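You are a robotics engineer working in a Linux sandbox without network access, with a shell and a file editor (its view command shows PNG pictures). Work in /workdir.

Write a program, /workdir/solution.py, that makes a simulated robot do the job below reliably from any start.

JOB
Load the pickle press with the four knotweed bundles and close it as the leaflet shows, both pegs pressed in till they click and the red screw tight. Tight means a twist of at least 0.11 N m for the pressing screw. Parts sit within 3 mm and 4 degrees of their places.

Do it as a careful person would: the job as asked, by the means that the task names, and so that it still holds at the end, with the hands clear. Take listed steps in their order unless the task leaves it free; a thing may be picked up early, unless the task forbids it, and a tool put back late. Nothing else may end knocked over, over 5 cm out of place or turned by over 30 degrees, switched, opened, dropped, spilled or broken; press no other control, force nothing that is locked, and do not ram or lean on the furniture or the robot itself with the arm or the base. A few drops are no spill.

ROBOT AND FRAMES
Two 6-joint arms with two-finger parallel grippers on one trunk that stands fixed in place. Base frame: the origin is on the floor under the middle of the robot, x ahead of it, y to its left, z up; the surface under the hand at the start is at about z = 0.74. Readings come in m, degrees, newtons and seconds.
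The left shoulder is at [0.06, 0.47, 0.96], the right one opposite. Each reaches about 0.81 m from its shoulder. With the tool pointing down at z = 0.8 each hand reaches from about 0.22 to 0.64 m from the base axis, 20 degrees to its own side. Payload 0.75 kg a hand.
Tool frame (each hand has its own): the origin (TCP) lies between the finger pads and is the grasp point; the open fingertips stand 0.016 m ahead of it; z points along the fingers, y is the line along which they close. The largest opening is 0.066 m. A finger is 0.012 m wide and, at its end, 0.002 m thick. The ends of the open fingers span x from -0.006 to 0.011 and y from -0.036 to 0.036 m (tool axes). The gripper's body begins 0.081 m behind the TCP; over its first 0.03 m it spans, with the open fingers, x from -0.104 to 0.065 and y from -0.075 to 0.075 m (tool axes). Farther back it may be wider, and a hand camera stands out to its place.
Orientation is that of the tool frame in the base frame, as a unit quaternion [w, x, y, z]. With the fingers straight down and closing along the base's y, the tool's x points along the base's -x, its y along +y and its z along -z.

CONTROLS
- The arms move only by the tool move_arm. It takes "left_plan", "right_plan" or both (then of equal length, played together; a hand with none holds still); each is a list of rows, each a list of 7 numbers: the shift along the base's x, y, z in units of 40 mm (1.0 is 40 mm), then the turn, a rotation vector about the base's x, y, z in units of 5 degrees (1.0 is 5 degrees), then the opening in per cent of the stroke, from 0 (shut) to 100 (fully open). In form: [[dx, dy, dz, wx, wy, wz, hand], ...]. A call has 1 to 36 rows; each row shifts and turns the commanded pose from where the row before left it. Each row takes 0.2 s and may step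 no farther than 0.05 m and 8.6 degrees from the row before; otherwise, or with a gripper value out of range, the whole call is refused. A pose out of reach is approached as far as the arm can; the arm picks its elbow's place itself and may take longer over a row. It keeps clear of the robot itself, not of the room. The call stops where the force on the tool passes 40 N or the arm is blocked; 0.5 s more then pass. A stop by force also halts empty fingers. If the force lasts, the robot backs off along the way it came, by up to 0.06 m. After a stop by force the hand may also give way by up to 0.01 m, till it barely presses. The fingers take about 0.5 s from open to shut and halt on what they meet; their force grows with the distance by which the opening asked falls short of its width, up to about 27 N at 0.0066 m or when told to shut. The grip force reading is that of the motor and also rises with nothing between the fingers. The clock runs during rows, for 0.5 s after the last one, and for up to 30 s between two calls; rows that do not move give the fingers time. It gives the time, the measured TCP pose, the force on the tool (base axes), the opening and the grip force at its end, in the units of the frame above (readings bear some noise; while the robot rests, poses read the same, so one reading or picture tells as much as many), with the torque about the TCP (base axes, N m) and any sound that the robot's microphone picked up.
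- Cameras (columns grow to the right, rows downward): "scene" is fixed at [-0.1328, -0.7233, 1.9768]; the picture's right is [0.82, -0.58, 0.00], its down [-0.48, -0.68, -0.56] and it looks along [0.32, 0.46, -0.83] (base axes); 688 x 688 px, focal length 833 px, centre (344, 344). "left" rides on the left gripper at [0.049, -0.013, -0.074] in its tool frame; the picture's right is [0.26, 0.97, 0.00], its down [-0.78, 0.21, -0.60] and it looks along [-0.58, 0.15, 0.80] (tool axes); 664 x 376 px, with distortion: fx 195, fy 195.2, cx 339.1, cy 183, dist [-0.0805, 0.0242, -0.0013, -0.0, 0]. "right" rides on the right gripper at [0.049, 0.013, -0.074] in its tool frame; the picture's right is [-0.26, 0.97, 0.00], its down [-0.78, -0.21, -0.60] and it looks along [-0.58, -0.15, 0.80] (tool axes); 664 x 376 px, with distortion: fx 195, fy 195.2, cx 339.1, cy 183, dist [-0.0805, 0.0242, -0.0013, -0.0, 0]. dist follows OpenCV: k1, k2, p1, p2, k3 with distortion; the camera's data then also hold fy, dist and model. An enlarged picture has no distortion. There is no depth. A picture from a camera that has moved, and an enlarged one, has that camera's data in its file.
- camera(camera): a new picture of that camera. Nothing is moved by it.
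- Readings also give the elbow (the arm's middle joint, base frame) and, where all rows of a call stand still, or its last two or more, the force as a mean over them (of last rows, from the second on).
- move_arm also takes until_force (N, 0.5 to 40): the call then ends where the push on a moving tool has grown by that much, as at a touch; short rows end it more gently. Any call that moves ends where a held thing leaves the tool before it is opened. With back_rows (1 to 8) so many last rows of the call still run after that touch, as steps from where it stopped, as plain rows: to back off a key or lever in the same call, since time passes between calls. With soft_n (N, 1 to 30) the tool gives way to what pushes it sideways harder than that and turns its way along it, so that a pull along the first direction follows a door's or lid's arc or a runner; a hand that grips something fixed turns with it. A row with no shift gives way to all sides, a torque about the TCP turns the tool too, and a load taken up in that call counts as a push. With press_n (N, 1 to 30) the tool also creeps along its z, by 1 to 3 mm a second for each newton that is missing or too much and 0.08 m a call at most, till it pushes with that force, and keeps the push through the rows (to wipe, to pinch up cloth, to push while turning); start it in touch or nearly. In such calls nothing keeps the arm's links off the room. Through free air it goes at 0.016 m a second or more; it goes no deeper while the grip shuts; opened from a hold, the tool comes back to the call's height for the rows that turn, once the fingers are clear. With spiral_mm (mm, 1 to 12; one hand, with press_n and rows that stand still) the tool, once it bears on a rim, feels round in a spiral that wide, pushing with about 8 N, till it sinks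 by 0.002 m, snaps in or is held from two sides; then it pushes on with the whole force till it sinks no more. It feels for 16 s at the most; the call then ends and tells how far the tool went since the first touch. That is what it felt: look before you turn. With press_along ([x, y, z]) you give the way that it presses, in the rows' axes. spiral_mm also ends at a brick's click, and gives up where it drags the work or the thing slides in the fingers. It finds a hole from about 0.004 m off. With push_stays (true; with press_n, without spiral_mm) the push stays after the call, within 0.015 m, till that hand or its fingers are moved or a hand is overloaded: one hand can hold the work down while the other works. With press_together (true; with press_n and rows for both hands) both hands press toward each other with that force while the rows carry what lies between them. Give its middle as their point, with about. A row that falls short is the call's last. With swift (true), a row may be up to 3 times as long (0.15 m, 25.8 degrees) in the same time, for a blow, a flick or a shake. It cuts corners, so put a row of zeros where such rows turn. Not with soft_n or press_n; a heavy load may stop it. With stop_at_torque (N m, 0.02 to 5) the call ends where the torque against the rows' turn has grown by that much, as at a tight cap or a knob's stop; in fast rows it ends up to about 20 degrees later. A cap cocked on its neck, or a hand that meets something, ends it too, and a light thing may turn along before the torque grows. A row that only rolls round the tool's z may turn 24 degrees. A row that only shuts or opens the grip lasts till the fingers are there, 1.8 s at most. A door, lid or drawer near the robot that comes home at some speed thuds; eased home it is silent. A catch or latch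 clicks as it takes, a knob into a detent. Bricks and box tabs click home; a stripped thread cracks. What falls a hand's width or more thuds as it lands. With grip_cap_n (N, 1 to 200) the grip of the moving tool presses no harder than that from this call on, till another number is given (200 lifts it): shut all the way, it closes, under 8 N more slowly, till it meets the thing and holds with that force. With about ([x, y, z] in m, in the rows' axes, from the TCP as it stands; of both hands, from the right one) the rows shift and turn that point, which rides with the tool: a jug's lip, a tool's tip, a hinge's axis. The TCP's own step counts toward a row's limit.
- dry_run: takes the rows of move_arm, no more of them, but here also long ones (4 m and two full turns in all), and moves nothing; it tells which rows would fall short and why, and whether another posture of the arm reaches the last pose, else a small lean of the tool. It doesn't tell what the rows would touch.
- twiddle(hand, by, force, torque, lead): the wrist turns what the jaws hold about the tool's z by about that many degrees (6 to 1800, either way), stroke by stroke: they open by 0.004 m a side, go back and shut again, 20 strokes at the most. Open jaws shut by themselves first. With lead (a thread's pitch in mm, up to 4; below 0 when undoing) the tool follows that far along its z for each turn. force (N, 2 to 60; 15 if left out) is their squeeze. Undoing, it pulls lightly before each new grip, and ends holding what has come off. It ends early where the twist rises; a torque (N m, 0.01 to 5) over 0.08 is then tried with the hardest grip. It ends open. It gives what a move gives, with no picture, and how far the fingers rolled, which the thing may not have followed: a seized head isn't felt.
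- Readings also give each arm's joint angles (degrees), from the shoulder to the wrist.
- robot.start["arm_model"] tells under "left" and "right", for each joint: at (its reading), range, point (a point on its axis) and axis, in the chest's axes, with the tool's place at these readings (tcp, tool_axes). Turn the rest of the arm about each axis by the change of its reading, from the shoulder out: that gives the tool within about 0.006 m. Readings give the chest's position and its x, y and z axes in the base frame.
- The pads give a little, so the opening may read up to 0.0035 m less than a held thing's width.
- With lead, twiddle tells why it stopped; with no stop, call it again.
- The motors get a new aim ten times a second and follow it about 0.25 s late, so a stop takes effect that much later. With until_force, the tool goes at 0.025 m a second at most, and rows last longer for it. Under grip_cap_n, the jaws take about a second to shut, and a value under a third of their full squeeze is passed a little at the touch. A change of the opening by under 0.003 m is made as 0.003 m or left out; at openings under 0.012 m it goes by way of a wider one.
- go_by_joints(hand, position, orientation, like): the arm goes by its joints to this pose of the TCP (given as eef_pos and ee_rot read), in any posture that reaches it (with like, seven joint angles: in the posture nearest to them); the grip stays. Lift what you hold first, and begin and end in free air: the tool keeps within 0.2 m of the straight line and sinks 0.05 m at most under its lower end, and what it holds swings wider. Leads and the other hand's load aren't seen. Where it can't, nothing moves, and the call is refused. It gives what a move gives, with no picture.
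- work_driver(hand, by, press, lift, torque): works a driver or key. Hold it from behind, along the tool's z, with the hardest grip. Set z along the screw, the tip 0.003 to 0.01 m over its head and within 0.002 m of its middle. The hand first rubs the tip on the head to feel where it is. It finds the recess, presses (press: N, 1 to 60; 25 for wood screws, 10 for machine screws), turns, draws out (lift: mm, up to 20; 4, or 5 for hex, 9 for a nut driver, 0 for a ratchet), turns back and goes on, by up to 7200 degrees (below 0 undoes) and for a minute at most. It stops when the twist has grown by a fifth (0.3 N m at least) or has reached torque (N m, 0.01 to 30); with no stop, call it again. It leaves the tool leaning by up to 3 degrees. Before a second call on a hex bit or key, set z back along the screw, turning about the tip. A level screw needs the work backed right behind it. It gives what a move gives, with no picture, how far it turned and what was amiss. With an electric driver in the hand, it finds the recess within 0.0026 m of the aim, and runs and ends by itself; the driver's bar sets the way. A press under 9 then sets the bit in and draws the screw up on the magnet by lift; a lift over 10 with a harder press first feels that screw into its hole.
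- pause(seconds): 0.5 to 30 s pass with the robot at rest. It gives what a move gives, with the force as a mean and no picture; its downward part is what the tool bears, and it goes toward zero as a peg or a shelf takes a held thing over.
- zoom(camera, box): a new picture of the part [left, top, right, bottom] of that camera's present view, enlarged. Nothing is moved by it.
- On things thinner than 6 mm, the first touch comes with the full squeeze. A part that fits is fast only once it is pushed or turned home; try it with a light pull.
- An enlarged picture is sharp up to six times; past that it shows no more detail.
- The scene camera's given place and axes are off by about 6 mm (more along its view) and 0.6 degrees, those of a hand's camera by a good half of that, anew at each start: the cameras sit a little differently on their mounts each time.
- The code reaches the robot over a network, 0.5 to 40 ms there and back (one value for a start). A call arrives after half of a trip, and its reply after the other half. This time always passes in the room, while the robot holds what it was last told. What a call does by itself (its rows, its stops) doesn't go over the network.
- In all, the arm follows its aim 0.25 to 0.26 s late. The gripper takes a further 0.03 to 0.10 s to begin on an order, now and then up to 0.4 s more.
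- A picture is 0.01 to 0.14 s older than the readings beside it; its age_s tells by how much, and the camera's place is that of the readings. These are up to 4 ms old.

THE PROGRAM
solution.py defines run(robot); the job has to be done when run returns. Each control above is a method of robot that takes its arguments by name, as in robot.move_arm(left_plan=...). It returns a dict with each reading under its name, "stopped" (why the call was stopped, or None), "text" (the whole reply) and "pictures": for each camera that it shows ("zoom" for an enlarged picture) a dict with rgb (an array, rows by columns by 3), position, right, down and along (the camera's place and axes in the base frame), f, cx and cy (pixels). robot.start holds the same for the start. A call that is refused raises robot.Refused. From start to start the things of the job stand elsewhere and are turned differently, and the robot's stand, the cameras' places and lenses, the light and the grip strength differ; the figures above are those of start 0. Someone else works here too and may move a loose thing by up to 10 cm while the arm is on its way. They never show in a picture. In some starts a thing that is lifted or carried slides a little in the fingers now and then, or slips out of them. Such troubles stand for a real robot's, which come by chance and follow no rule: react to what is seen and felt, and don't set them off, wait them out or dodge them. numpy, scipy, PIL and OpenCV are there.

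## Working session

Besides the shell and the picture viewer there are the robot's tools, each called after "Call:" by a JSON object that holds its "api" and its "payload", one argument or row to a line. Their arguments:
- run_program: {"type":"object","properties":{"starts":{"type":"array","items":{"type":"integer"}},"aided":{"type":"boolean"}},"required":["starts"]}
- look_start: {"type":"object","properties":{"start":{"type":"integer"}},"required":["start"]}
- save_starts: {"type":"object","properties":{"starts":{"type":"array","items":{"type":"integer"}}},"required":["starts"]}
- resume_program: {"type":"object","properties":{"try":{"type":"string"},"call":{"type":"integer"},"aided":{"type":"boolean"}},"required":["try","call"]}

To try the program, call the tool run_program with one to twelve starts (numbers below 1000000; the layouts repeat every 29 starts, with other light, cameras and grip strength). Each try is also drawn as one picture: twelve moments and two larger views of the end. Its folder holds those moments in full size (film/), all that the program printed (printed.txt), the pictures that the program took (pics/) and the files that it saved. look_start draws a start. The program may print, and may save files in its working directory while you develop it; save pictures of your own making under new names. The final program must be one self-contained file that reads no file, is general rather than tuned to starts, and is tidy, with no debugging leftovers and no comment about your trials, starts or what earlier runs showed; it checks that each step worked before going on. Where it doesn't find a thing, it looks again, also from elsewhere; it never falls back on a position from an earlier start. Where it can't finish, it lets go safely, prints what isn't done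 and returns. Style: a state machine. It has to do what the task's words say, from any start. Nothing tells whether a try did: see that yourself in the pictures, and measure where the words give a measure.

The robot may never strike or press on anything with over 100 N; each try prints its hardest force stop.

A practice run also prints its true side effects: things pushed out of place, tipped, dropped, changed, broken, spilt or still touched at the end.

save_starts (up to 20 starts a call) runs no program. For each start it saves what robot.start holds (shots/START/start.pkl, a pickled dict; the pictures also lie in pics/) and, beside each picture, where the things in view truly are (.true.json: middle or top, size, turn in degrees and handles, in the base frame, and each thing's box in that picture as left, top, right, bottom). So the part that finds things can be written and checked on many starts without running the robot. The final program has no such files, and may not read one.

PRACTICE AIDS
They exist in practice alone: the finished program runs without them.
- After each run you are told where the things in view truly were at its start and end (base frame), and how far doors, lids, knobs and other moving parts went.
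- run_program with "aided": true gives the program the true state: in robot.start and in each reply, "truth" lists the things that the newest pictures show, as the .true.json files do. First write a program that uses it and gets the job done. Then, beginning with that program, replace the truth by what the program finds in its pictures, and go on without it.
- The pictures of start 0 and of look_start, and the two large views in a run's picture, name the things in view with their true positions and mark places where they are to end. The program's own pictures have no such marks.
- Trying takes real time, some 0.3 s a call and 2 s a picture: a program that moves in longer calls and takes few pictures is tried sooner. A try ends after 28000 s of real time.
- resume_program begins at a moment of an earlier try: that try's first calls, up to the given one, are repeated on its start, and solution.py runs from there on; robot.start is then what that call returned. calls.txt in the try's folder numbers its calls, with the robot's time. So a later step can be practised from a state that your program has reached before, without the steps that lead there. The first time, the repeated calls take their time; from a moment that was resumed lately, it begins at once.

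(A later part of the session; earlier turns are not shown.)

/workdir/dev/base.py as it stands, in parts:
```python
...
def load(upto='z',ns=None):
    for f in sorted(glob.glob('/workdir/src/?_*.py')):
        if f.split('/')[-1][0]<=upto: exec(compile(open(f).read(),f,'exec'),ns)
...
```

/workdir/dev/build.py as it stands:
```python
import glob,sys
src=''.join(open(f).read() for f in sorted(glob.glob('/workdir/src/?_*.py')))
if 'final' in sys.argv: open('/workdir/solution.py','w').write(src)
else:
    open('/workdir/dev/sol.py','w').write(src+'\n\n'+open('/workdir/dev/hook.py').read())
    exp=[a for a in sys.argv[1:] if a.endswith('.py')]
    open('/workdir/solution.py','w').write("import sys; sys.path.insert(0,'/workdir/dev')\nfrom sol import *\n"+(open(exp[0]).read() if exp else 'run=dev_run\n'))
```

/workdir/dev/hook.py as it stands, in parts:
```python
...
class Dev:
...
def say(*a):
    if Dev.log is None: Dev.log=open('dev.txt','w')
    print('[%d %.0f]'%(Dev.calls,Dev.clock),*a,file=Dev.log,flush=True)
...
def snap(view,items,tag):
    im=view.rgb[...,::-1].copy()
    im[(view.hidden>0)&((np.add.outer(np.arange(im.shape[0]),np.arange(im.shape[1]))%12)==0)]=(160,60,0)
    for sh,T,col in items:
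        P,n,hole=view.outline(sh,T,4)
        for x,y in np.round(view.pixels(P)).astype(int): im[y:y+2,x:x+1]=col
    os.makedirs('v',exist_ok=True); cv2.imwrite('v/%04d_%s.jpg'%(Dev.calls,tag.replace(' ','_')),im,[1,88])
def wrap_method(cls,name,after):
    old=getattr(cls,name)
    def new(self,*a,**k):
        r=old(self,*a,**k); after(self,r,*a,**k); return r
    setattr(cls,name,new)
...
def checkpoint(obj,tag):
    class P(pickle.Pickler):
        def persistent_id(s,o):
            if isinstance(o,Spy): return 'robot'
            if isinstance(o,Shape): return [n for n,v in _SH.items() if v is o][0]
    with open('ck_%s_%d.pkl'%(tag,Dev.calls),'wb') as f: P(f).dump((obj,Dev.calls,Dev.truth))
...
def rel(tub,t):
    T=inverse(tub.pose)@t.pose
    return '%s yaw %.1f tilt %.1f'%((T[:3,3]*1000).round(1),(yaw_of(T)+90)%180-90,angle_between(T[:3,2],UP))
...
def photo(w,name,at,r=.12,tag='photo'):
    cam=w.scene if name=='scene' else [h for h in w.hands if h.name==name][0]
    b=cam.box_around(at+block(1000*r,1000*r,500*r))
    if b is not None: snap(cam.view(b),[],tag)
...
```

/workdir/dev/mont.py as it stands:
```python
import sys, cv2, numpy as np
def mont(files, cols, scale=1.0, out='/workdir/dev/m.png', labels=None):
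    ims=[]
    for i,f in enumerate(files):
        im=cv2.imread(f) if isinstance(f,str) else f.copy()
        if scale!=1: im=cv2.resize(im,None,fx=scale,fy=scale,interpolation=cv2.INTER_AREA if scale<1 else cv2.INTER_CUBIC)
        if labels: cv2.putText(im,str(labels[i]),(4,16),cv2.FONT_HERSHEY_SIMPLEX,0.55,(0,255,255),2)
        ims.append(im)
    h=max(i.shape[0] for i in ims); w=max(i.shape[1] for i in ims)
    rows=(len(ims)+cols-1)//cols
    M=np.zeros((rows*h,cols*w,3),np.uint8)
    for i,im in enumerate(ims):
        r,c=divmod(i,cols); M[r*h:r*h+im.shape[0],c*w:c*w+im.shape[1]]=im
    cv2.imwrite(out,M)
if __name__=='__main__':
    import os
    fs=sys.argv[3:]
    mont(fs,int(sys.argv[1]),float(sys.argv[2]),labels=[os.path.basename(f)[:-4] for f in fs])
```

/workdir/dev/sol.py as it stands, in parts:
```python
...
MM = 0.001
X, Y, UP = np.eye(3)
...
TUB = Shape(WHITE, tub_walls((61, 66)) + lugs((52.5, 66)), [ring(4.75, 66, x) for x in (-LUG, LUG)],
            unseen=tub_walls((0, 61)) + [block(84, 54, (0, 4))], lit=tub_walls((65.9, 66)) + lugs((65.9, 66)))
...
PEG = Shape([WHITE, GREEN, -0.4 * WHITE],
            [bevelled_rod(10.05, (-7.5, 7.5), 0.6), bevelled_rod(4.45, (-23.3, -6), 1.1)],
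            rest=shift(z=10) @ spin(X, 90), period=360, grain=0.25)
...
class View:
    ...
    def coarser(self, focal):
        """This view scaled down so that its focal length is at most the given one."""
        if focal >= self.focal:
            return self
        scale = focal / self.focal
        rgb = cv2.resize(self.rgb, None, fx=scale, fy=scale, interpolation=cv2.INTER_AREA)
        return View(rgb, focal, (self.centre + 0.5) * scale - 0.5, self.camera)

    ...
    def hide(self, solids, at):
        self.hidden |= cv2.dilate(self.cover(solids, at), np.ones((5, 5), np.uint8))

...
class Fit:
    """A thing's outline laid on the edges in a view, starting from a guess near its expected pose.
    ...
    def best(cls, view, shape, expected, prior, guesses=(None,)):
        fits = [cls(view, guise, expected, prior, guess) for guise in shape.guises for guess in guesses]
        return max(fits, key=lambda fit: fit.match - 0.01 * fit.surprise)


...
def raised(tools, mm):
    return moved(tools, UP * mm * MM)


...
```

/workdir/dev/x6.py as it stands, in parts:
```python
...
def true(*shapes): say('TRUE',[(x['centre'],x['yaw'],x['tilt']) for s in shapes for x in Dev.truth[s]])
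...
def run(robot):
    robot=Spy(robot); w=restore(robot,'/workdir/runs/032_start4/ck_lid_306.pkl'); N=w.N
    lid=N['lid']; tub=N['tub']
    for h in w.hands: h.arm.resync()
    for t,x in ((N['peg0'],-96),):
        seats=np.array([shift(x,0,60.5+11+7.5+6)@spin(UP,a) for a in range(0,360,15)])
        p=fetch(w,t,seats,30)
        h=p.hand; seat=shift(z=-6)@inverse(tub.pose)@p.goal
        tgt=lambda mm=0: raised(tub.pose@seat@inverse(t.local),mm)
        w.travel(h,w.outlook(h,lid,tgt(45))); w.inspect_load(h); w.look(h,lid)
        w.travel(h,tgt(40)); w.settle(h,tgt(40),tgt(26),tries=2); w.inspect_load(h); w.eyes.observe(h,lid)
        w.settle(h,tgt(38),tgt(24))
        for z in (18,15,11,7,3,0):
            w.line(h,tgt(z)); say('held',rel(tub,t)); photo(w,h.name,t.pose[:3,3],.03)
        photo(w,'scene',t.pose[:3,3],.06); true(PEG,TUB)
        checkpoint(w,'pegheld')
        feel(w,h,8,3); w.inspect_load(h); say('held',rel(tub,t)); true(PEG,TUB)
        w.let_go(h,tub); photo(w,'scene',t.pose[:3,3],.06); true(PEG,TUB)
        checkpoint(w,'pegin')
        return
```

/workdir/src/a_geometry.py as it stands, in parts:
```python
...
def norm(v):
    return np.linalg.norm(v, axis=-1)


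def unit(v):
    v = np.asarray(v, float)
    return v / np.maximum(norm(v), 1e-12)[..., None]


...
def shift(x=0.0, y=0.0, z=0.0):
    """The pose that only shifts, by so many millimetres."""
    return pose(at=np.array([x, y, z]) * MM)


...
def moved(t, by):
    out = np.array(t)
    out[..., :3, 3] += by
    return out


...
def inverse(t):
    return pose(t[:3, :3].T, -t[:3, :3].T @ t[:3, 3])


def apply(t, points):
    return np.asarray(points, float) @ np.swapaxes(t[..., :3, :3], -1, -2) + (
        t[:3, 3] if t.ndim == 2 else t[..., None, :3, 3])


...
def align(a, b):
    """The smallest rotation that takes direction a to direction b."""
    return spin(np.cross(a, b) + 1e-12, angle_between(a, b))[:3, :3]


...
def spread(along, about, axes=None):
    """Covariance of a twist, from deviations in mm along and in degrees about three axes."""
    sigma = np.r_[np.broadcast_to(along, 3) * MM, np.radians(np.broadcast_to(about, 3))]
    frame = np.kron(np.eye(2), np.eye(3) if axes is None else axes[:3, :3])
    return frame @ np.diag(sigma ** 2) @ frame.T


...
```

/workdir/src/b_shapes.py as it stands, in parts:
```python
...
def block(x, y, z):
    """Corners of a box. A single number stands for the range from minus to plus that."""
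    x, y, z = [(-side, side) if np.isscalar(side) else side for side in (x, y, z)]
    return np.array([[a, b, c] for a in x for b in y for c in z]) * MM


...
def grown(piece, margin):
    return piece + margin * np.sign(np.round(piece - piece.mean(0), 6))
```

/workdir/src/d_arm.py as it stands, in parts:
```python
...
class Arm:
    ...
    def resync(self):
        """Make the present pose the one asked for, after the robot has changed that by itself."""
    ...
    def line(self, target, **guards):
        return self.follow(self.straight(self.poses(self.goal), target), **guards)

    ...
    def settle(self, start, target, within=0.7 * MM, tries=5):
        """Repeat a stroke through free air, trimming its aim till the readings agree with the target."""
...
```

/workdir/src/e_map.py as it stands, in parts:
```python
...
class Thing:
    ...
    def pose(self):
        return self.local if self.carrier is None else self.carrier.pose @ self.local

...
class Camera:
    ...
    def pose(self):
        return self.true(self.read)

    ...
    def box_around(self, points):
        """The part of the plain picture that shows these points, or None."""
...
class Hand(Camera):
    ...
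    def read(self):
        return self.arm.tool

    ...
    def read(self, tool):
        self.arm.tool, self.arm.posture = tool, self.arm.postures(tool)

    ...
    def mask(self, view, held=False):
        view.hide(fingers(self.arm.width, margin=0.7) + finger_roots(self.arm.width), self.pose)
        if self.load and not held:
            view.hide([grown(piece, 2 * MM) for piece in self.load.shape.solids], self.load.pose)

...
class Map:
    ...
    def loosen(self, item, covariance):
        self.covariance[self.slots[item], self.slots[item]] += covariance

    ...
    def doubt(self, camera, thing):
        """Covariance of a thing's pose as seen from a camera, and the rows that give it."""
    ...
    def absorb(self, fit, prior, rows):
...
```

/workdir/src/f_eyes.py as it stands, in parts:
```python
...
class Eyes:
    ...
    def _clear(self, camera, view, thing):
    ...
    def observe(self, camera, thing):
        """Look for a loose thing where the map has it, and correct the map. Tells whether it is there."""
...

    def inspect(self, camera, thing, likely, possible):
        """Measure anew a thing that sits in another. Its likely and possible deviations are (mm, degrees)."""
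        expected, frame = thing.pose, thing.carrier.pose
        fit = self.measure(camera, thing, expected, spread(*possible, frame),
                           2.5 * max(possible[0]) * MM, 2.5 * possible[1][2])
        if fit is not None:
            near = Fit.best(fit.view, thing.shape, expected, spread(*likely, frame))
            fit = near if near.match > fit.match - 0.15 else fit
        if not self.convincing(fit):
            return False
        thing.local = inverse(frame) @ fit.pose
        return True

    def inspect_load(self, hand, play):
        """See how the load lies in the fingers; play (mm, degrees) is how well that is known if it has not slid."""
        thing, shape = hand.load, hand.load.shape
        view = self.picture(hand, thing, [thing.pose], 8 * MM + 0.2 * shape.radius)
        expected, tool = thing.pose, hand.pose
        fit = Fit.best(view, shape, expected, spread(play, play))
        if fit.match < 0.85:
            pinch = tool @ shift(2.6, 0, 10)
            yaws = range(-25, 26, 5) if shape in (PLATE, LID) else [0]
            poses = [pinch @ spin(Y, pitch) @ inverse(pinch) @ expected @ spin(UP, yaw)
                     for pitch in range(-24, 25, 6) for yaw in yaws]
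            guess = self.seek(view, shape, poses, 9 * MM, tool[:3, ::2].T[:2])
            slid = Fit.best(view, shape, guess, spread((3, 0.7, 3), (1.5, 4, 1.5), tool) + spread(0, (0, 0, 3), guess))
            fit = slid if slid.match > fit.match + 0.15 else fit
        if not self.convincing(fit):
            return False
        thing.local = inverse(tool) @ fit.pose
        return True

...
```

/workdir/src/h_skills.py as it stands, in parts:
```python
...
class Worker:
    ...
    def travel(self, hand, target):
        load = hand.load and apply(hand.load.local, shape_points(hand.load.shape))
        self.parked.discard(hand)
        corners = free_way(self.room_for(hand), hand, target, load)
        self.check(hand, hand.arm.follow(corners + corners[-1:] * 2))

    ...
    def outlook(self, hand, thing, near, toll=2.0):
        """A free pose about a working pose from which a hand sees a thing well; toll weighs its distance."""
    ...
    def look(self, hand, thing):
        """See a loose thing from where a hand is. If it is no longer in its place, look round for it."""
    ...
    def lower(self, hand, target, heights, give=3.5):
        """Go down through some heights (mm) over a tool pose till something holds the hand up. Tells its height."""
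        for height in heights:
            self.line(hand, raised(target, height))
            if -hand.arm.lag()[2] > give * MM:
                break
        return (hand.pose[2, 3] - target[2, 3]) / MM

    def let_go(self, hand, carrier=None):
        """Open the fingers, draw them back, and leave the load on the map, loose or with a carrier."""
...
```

View /workdir/dev/m.png

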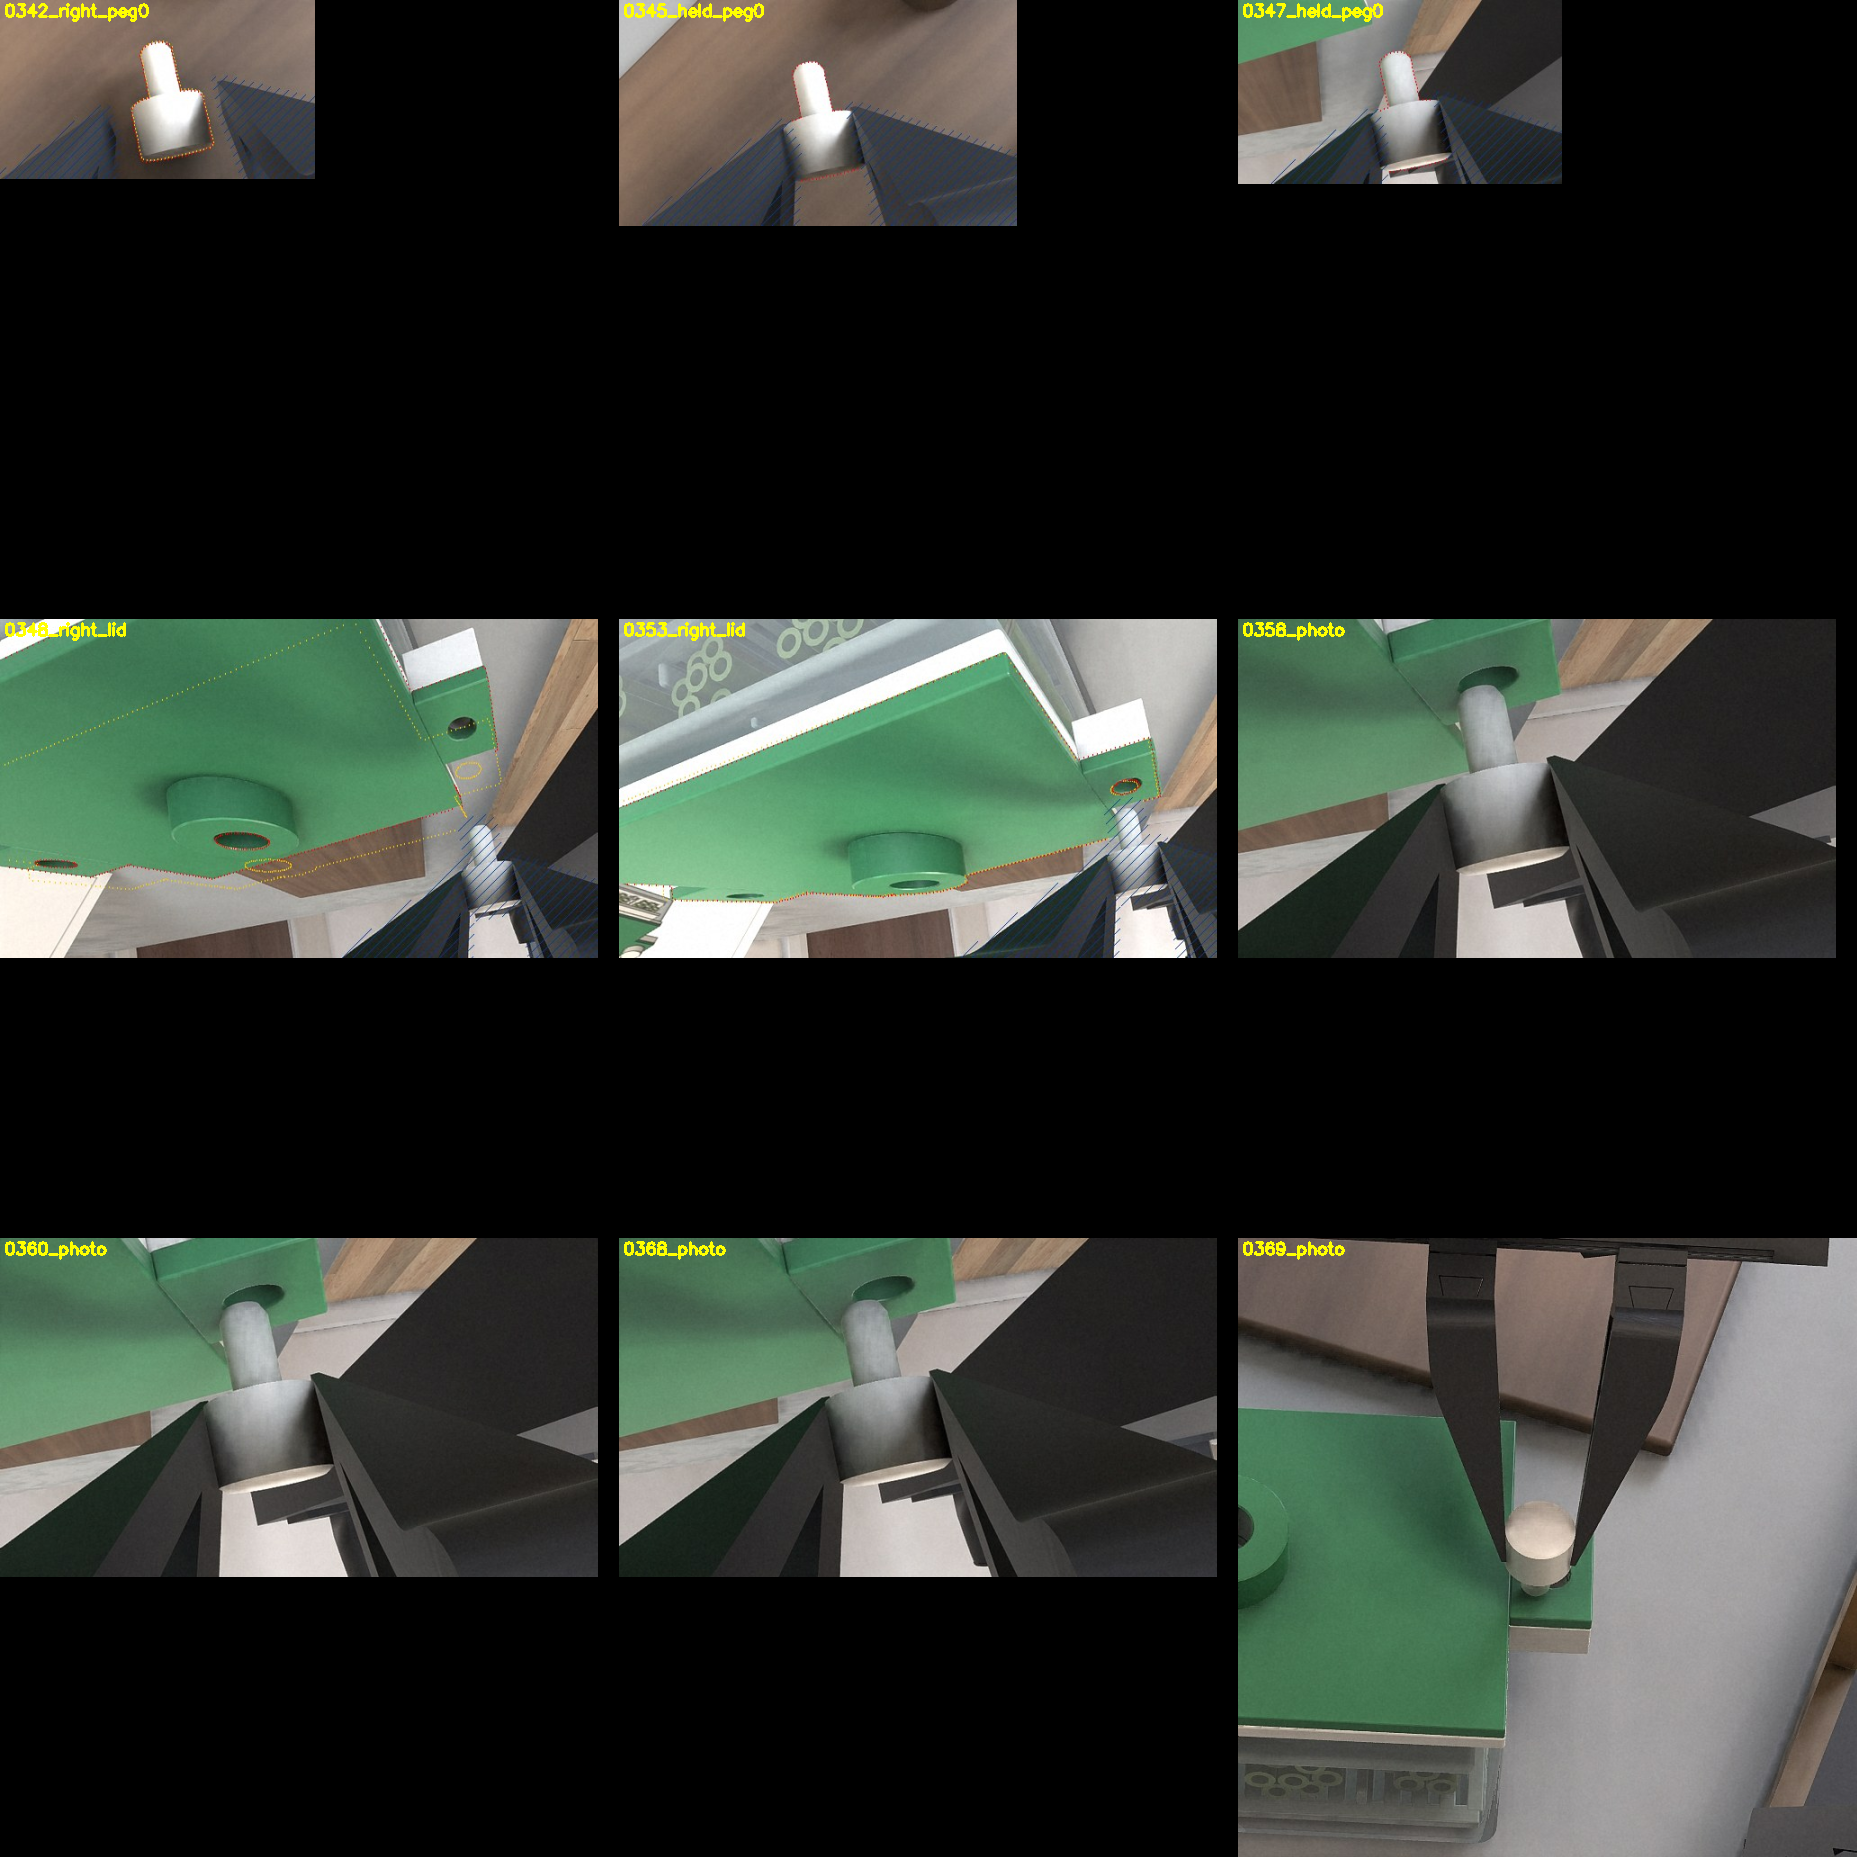

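```bash
cd /workdir
python3 - <<'E'
p='/workdir/src/f_eyes.py'; s=open(p).read()
s=s.replace('''    def inspect(self, camera''','''    def pinpoint(self, hand, thing, point):
        """Correct the map by a close look at the part of a thing round a point. Tells whether it is there."""
        box = hand.box_around(point + block(24, 24, 12))
        if box is None:
            return False
        view = hand.view(box)
        view = self._clear(hand, view.coarser(norm(point - view.camera[:3, 3]) / (0.17 * MM)), thing)
        ray = unit(point - view.camera[:3, 3])
        self.map.loosen(thing.root, spread((1.2, 1.2, 0.2), 0, pose(align(UP, ray))))
        prior, rows = self.map.doubt(hand, thing)
        self.lastfit = fit = Fit(view, thing.shape, thing.pose, prior)
        if fit.match > 0.6:
            self.map.absorb(fit, prior, rows)
        return fit.match > 0.6

    def inspect(self, camera''')
s=s.replace('''        fit = Fit.best(view, shape, expected, spread(play, play))
''','''        ray = unit(expected[:3, 3] - view.camera[:3, 3])
        fit = Fit.best(view, shape, expected, spread((play, play, 0.1), play, pose(align(UP, ray))))
''')
open(p,'w').write(s)
p='/workdir/src/e_map.py'; s=open(p).read()
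s=s.replace("view.hide([grown(piece, 2 * MM) for piece in self.load.shape.solids], self.load.pose)","shape = self.load.shape\n            view.hide([grown(piece, min(0.025 * shape.radius, 2 * MM)) for piece in shape.solids], self.load.pose)")
open(p,'w').write(s)
p='/workdir/dev/hook.py'; s=open(p).read()
s+='''
def _pp(self,r,h,t,p):
    f=self.lastfit; say(' pinpoint %s match %.2f surp %.1f'%(r,f.match,f.surprise),(f.twist*np.r_[[1000]*3,[57.3]*3]).round(1))
    if Dev.keep: snap(f.view,[(t.shape,f.pose,(0,0,255))],'pin')
wrap_method(Eyes,'pinpoint',_pp)
'''
open(p,'w').write(s)
p='/workdir/dev/x6.py'; s=open(p).read()
a=s.index("        h=p.hand; seat=")
s=s[:a]+'''        checkpoint((w,p.hand,p.goal),'took')
        plug(w,p.hand,inverse(tub.pose)@p.goal,23.3,71.5)
        h=p.hand; checkpoint(w,'pegheld'); true(PEG,TUB)
        base=h.pose
        for z in (3,6,9,12,15,18,21,24):
            w.line(h,raised(base,-z)); say('held',rel(tub,t)); true(PEG,TUB)
            if 'heard' in h.arm.reply: break
        photo(w,h.name,t.pose[:3,3],.03); w.inspect_load(h); h.arm.resync()
        w.let_go(h,tub); photo(w,'scene',t.pose[:3,3],.06); true(PEG,TUB)
        checkpoint(w,'pegin')
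def plug(w,h,seat,stem,deck):
    lid=w.N['lid']; tub=w.N['tub']; t=h.load; seat=seat.copy(); seat[2,3]=(deck+stem)*MM
    tgt=lambda mm=0: tub.pose@seat@shift(z=mm)@inverse(t.local)
    tip=lambda: apply(inverse(tub.pose@seat)@t.pose,-stem*MM*UP)/MM+stem*UP
    hole=lambda: apply(tub.pose@seat,-stem*MM*UP)
    w.travel(h,w.outlook(h,lid,tgt(35))); w.inspect_load(h); w.look(h,lid)
    w.travel(h,tgt(24)); w.settle(h,tgt(24),tgt(10),tries=2); w.eyes.observe(h,lid)
    for attempt in range(4):
        for _ in range(4):
            w.settle(h,tgt(18),tgt(5),tries=2); w.inspect_load(h); w.eyes.pinpoint(h,lid,hole()); say('tip',tip())
            if norm(tip()[:2])<.6: break
        d=w.lower(h,tgt(),(0,-3,-6,-9),2.5); say('depth',d,'tip',tip())
        if d<-3.5: return
        w.inspect_load(h); w.eyes.pinpoint(h,lid,hole()); ray=unit(hole()-(h.pose@h.mount)[:3,3]); s=-tip()[2]/ray[2]
        say('tip',tip(),'slide',s,ray); t.local=inverse(h.pose)@moved(t.pose,np.clip(s,-4,4)*MM*ray); say('tip',tip())
'''
open(p,'w').write(s)
E
python3 dev/build.py dev/x6.py
```

```text
(no output)
```

Call:
{"api": "resume_program", "payload": {
  "try": "032_start4",
  "call": 306,
  "aided": true
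}}

```text
start 4: the program ran to its end; ended at 559 s after 76 calls; force stops 0; side effects: none; picture: runs/039_start4/film.png
truly, at the start (base frame, m): pickle press tub middle [0.409, 0.067, 0.773], turned -143.0 degrees; drain grid middle [0.391, 0.267, 0.761], turned 0.0 degrees; knotweed bundle middle [0.306, 0.415, 0.762], turned 11.0 degrees; knotweed bundle middle [0.364, 0.394, 0.762], turned -2.0 degrees; knotweed bundle middle [0.418, 0.39, 0.762], turned 1.0 degrees; knotweed bundle middle [0.507, 0.439, 0.761], turned 131.0 degrees; pressing plate middle [0.368, -0.116, 0.758], turned 2.0 degrees; pickle press lid middle [0.387, -0.248, 0.761], turned 3.0 degrees; locking peg middle [0.348, -0.361, 0.758], turned -87.0 degrees; locking peg middle [0.539, -0.077, 0.75], turned -104.0 degrees; pressing screw middle [0.337, -0.459, 0.753], turned 33.0 degrees; pickle press board middle [0.386, -0.232, 0.754], turned -87.0 degrees; knotweed bundle board middle [0.391, 0.329, 0.744], turned -90.0 degrees; pickle press leaflet middle [0.679, 0.041, 0.873], turned -89.0 degrees
truly, at the end (base frame, m): pickle press tub middle [0.363, 0.054, 0.773], turned -161.0 degrees; drain grid middle [0.36, 0.055, 0.757], turned -161.0 degrees; knotweed bundle middle [0.382, 0.061, 0.762], turned 18.0 degrees; knotweed bundle middle [0.306, 0.032, 0.762], turned 20.0 degrees; knotweed bundle middle [0.42, 0.071, 0.762], turned -159.0 degrees; knotweed bundle middle [0.34, 0.049, 0.762], turned -162.0 degrees; pressing plate middle [0.364, 0.056, 0.786], turned 19.0 degrees; pickle press lid middle [0.363, 0.054, 0.813], turned -162.0 degrees; locking peg middle [0.272, 0.024, 0.811], turned -83.0 degrees; locking peg middle [0.539, -0.077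, 0.75], turned -104.0 degrees; pressing screw middle [0.337, -0.459, 0.753], turned 33.0 degrees; pickle press board middle [0.386, -0.232, 0.754], turned -87.0 degrees; knotweed bundle board middle [0.391, 0.329, 0.744], turned -90.0 degrees; pickle press leaflet middle [0.679, 0.041, 0.873], turned -89.0 degrees
```

```bash
cd /workdir; cat runs/039_start4/dev.txt | cut -c1-200 | tail -n +40; cat runs/039_start4/printed.txt | tail -3
```

```text
[341 510]  measure right peg0 span 3/1 match 0.95 shown 1.00 surp 0.8 [-0.5  0.1  0.   0.1  0.1  0. ] err [-3.4  6.5 -1.6] yaw 0.8
[342 511] grip right 0.0 -> 18.3 33.0
[343 513] line right [ 414.8 -277.6  786.6] lag [0.4 0.3 1.1] F [ 3.  3. -4.] w 18.3
[343 513] TOOK peg0 right yaw lean roll -90 40 0 cost 3.3
[344 513] inhand True [ 0.6 -0.1 -0.1 -0.1  0.2  0.1]
[345 519] travel right [ 0.28 -0.02  0.88] q [  50.   52.   91.   63.   47. -108.] bias [  4.9 -11.6  -2.2   2.3   1.7  -4.6]
[346 519] inhand True [ 1.2 -0.  -2.  -0.1 -0.4 -0.3]
[347 519]  measure right lid span 20/5 match 0.95 shown 0.89 surp 2.5 [  3.3 -10.4  -7.8   0.2  -1.3  -0.8] err [  2.  -10.4  -7.8] yaw -1.0
[348 521] travel right [0.27 0.01 0.87] q [  54.   48.   88.   65.   42. -108.] bias [ 4.3 -3.   7.1  2.1  2.9 -3.7]
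[350 525] settle right lag [ 0.4 -0.2  1.1] trim [-0.   0.9 -0.3  0.6  0.1 -0.3]
[351 525]  measure right lid span 5/1 match 0.85 shown 0.78 surp 1.3 [-1.3 -0.8  0.8  0.1 -0.1  0.1] err [-2.4 -1.4  0.5] yaw -0.0
[353 529] settle right lag [-2.2  0.9 -1.1] trim [ 0.1  1.  -0.2  0.3  0.1 -0.1]
[354 529] inhand True [ 1.2 -0.1 -2.  -0.1 -0.4 -0.3]
[355 529]  pinpoint False match 0.59 surp 1.2 [-0.5 -0.7  0.6 -0.4 -0.1  0.1]
[355 529] tip [-3.12  1.2   5.62]
[357 534] settle right lag [-0.1 -0.9 -1.4] trim [-0.   1.  -0.3  0.2 -0.   0.1]
[358 534] inhand True [ 1.2 -0.1 -2.  -0.1 -0.4 -0.3]
[359 534]  pinpoint True match 0.62 surp 1.2 [-0.6 -0.8  0.4 -0.4 -0.2  0.1]
[359 534] tip [-2.18 -1.61  5.77]
[361 538] settle right lag [ 0.4 -1.  -0.1] trim [ 0.   0.9 -0.6 -0.   0.2  0.3]
[362 538] inhand True [ 1.2 -0.1 -2.  -0.1 -0.4 -0.3]
[363 538]  pinpoint True match 0.62 surp 0.8 [-0.2 -0.3  0.3 -0.2 -0.2  0. ]
[363 538] tip [-1.57 -1.95  4.39]
[364 540] settle right lag [ 0.1 -0.5 -0.7] trim [ 0.   0.9 -0.6 -0.   0.2  0.3]
[365 540] inhand True [ 1.2 -0.1 -2.  -0.1 -0.4 -0.2]
[366 540]  pinpoint False match 0.60 surp 0.7 [ 0.2 -0.3  0.3 -0.2 -0.1  0.1]
[366 540] tip [-1.61 -1.04  5.09]
[367 542] line right [270.7  15.4 844.4] lag [ 0.  -0.6 -1.6] F [-0.2  0.4  1.7] w 18.3
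[368 543] line right [270.7  15.3 841.9] lag [ 0.  -0.5 -2.1] F [ 0.3 -0.2  4.1] w 18.3
[369 545] line right [270.7  15.  838.1] lag [ 0.  -0.2 -1.3] F [1.3 1.  2.1] w 18.3
[370 546] line right [270.8  15.4 837.2] lag [-0.1 -0.6 -3.4] F [-2.6 -6.8  9.2] w 18.3
[370 546] depth -5.588355955585822 tip [-0.14 -0.58 -5.58]
[370 546] TRUE [([0.272, 0.023, 0.821], -82.0, 2), ([0.539, -0.077, 0.75], -104.0, 90), ([0.362, 0.053, 0.773], -161.0, 0)]
[371 548] line right [270.9  15.7 837.2] lag [-0.1 -0.3 -3. ] F [-3.5 -7.5  8.4] w 18.3
[371 548] held [-95.5   0.8  89.2] yaw -0.5 tilt 0.8
[371 548] TRUE [([0.272, 0.023, 0.821], -82.0, 2), ([0.539, -0.077, 0.75], -104.0, 90), ([0.362, 0.053, 0.773], -161.0, 0)]
[372 549] line right [271.   15.9 837.1] lag [-0.2 -0.5 -5.9] F [-3.4 -8.8 12.4] w 18.3
[372 549] held [-95.3   0.9  89.2] yaw -0.7 tilt 0.9
[372 549] TRUE [([0.272, 0.023, 0.821], -82.0, 2), ([0.539, -0.077, 0.75], -104.0, 90), ([0.362, 0.053, 0.773], -161.0, 0)]
[373 551] line right [271.2  16.5 836.9] lag [-0.4 -1.1 -8.7] F [-3.8 -9.3 14.3] w 18.3
[373 551] held [-94.9   1.5  89. ] yaw -0.9 tilt 1.3
[373 551] TRUE [([0.272, 0.024, 0.821], -83.0, 3), ([0.539, -0.077, 0.75], -104.0, 90), ([0.362, 0.053, 0.773], -161.0, 0)]
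[374 552] line right [270.5  16.5 832.1] lag [ 0.3 -1.1 -6.9] F [-2.8 -6.5 11. ] w 18.3
[374 552] held [-95.6   1.7  84.2] yaw -0.6 tilt 1.1
[374 552] TRUE [([0.272, 0.024, 0.816], -83.0, 3), ([0.539, -0.077, 0.75], -104.0, 90), ([0.362, 0.054, 0.773], -161.0, 0)]
[375 554] line right [270.4  16.8 831.1] lag [ 0.4 -1.4 -8.9] F [-4.2 -7.5 13.4] w 18.3
[375 554] held [-95.6   2.   83.2] yaw -0.6 tilt 1.2
[375 554] TRUE [([0.272, 0.024, 0.815], -83.0, 3), ([0.539, -0.077, 0.75], -104.0, 90), ([0.362, 0.054, 0.773], -161.0, 0)]
[376 556] KEY heard snap
[376 556] SOUND heard: snap
[376 556] line right [270.4  16.6 827.2] lag [ 0.4 -1.2 -8. ] F [ -5.  -10.3  14. ] w 18.3
[376 556] held [-95.7   1.9  79.3] yaw -0.5 tilt 1.2
[376 556] TRUE [([0.272, 0.024, 0.811], -83.0, 3), ([0.539, -0.077, 0.75], -104.0, 90), ([0.363, 0.054, 0.773], -161.0, 0)]
[378 556] inhand True [ 1.2 -0.  -2.  -0.1 -0.3 -0.2]
[380 557] grip right 24.0 -> 24.6 0.0
[381 559] line right [282.  -15.8 854.6] lag [-0.3 -0.5  1.3] F [ 3.5  5.8 -2.8] w 24.6
[382 559] TRUE [([0.272, 0.024, 0.811], -83.0, 3), ([0.539, -0.077, 0.75], -104.0, 90), ([0.363, 0.054, 0.773], -161.0, 0)]
```

```bash
cd /workdir; cd runs/039_start4/v; python3 /workdir/dev/mont.py 2 1.4 *pin* 0351* 0377*
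```

```text
(no output)
```

View /workdir/dev/m.png

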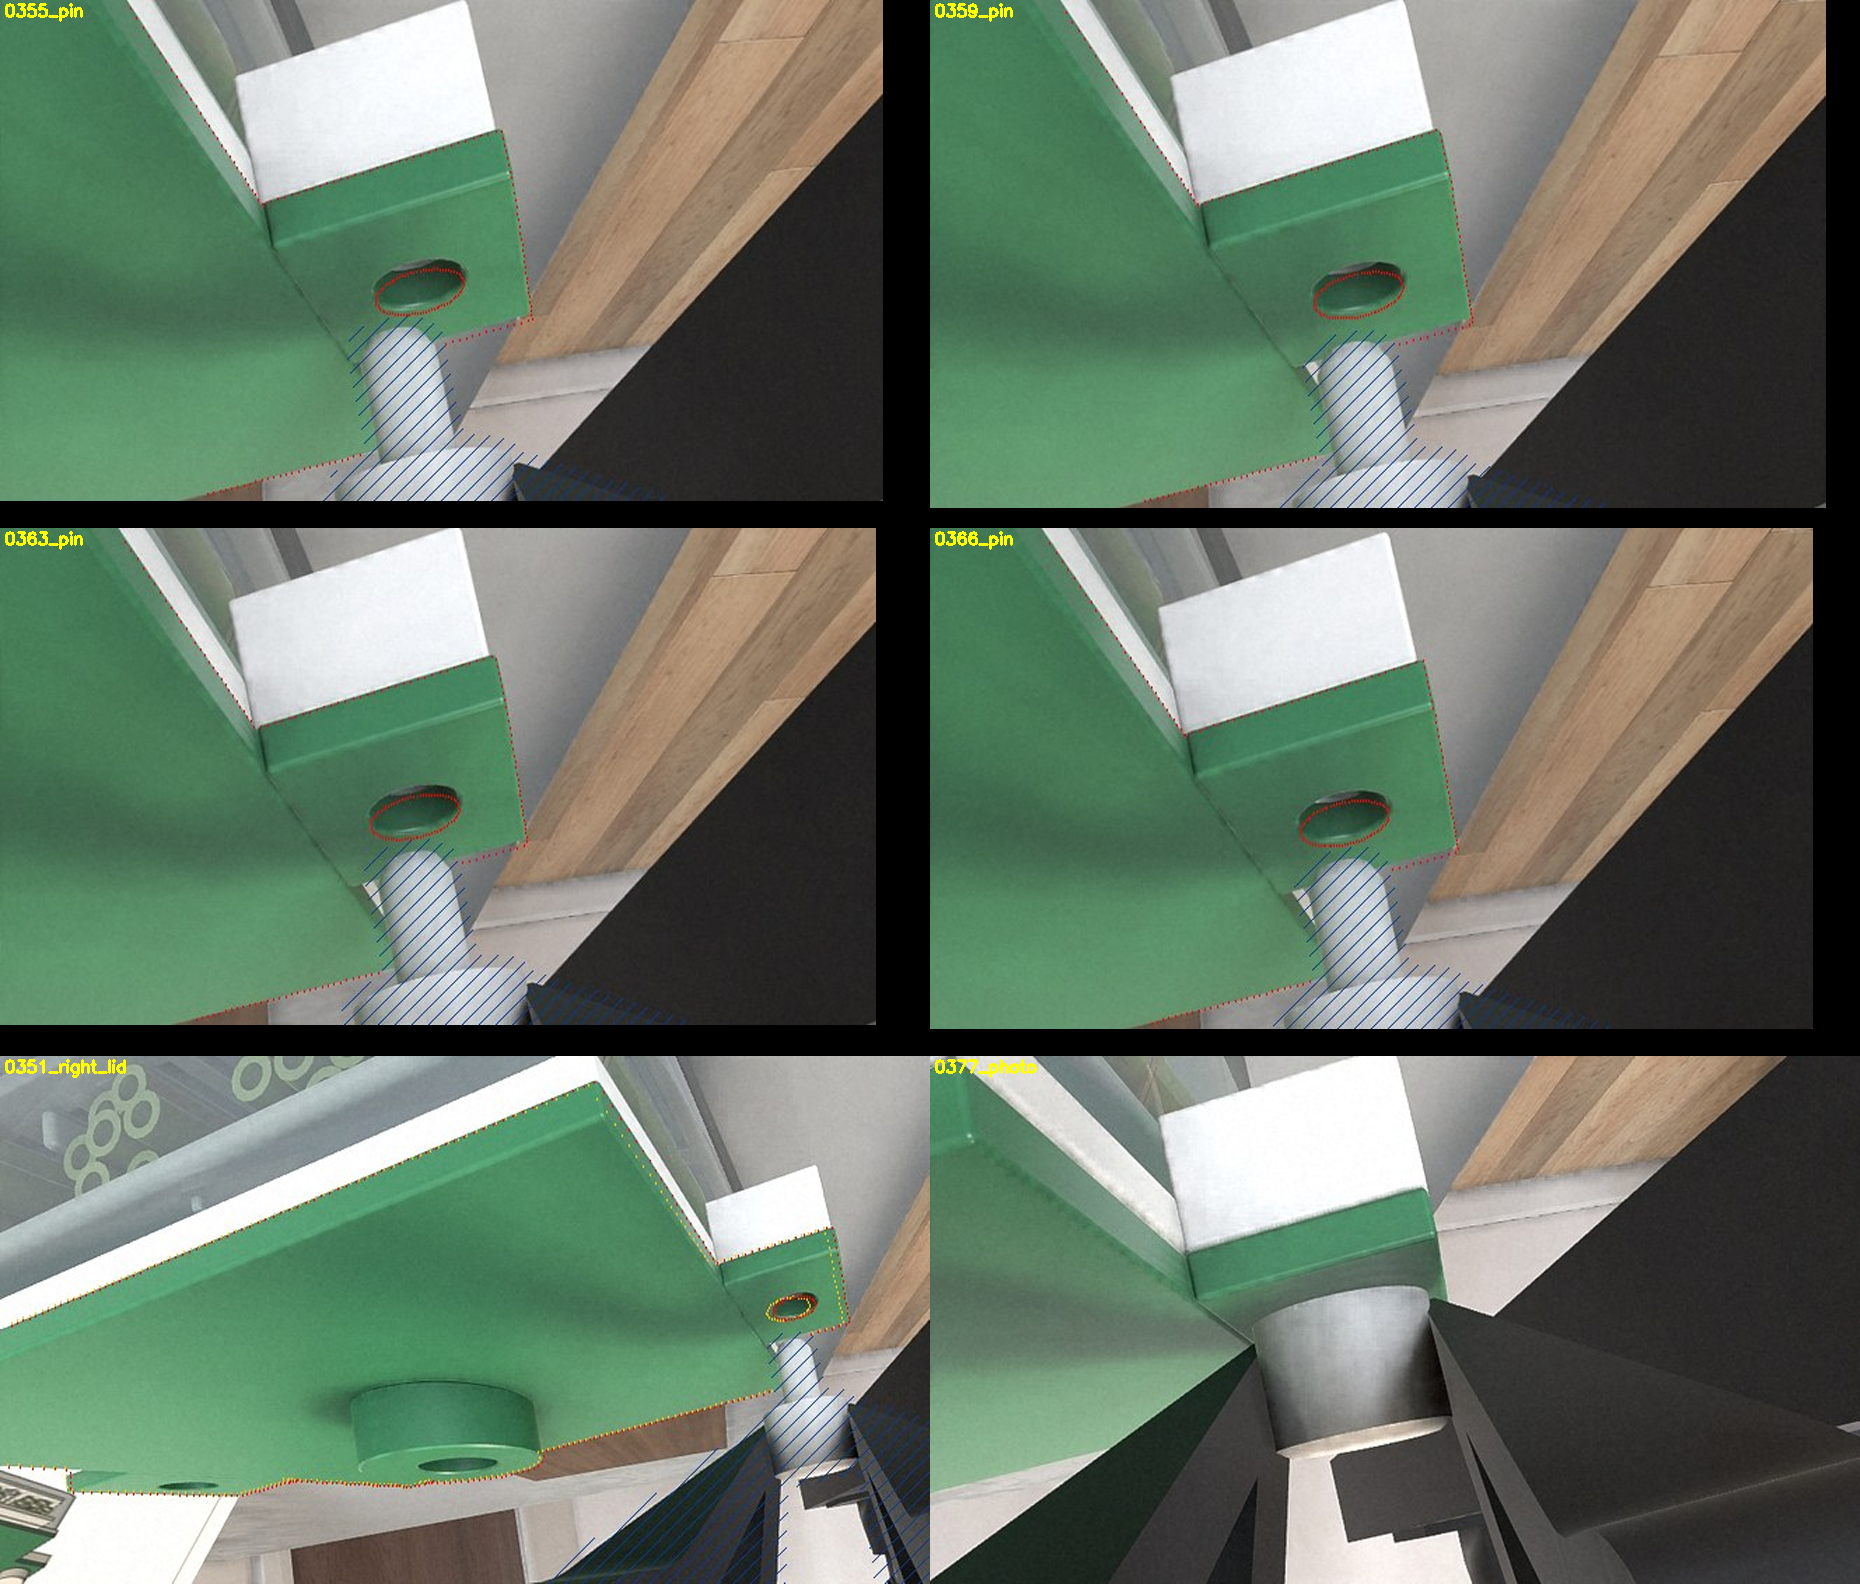

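```bash
cd /workdir; cat dev/t9.py; ls runs/039_start4/*.pkl runs/038_start4/*.pkl; ls runs/039_start4/pics | tail -24 | tr '\n' ' '
```

```text
from shapefit2 import *
import sol
def pics(run):
    zs=[int(l.split()[0]) for l in open(f'/workdir/runs/{run}/calls.txt') if 'zoom' in l]
    fs=sorted(glob.glob(f'/workdir/runs/{run}/pics/*zoom.png')); return dict(zip(zs[-len(fs):],fs))
if __name__=='__main__':
    w=sol.restore(None,'/workdir/runs/017_start4/ck_grid_95.pkl'); h=w.hands[0]; P=pics('020_start4'); ims=[]
    for c,roll,back,wd in ((107,-29,4,35.9),(216,-29,6.5,32.4),(189,0,7,38.2)):
        j=load_view(P[c]); v=View.of(j,h.mount); g=Grasp((0,0,0),back,27,36,90,0,roll); T=inverse(g.tool)
        v.hide(fingers(wd/1000,margin=.7),np.eye(4)); f=Fit(v,BUNDLE,T,spread((3,1,3),(3,1.5,1))); f=Fit(v,BUNDLE,T,spread((3,1,4),(4,1.5,1)),f.pose)
        im=draw(v,[(BUNDLE,T)],col=(0,255,255)); im=draw(v,[(BUNDLE,f.pose)],im)
        for p in fingers(wd/1000,(0,30)): cv2.polylines(im,[v.pixels(v.hull(apply(inverse(v.camera),p))).round().astype(np.int32)],True,(255,0,255))
        ims.append(cv2.resize(im[20:370,220:450],None,fx=2.1,fy=2.1,interpolation=cv2.INTER_CUBIC))
    cv2.imwrite('/workdir/dev/m.png',np.hstack(ims))
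runs/038_start4/ck_pegheld_369.pkl
runs/038_start4/ck_pegin_375.pkl
runs/039_start4/ck_pegheld_370.pkl
runs/039_start4/ck_pegin_382.pkl
runs/039_start4/ck_took_344.pkl
398_zoom.json 398_zoom.png 401_zoom.json 401_zoom.png 402_zoom.json 402_zoom.png 406_zoom.json 406_zoom.png 407_zoom.json 407_zoom.png 410_zoom.json 410_zoom.png 411_zoom.json 411_zoom.png 413_zoom.json 413_zoom.png 414_zoom.json 414_zoom.png 425_zoom.json 425_zoom.png 426_zoom.json 426_zoom.png 430_zoom.json 430_zoom.png 
```

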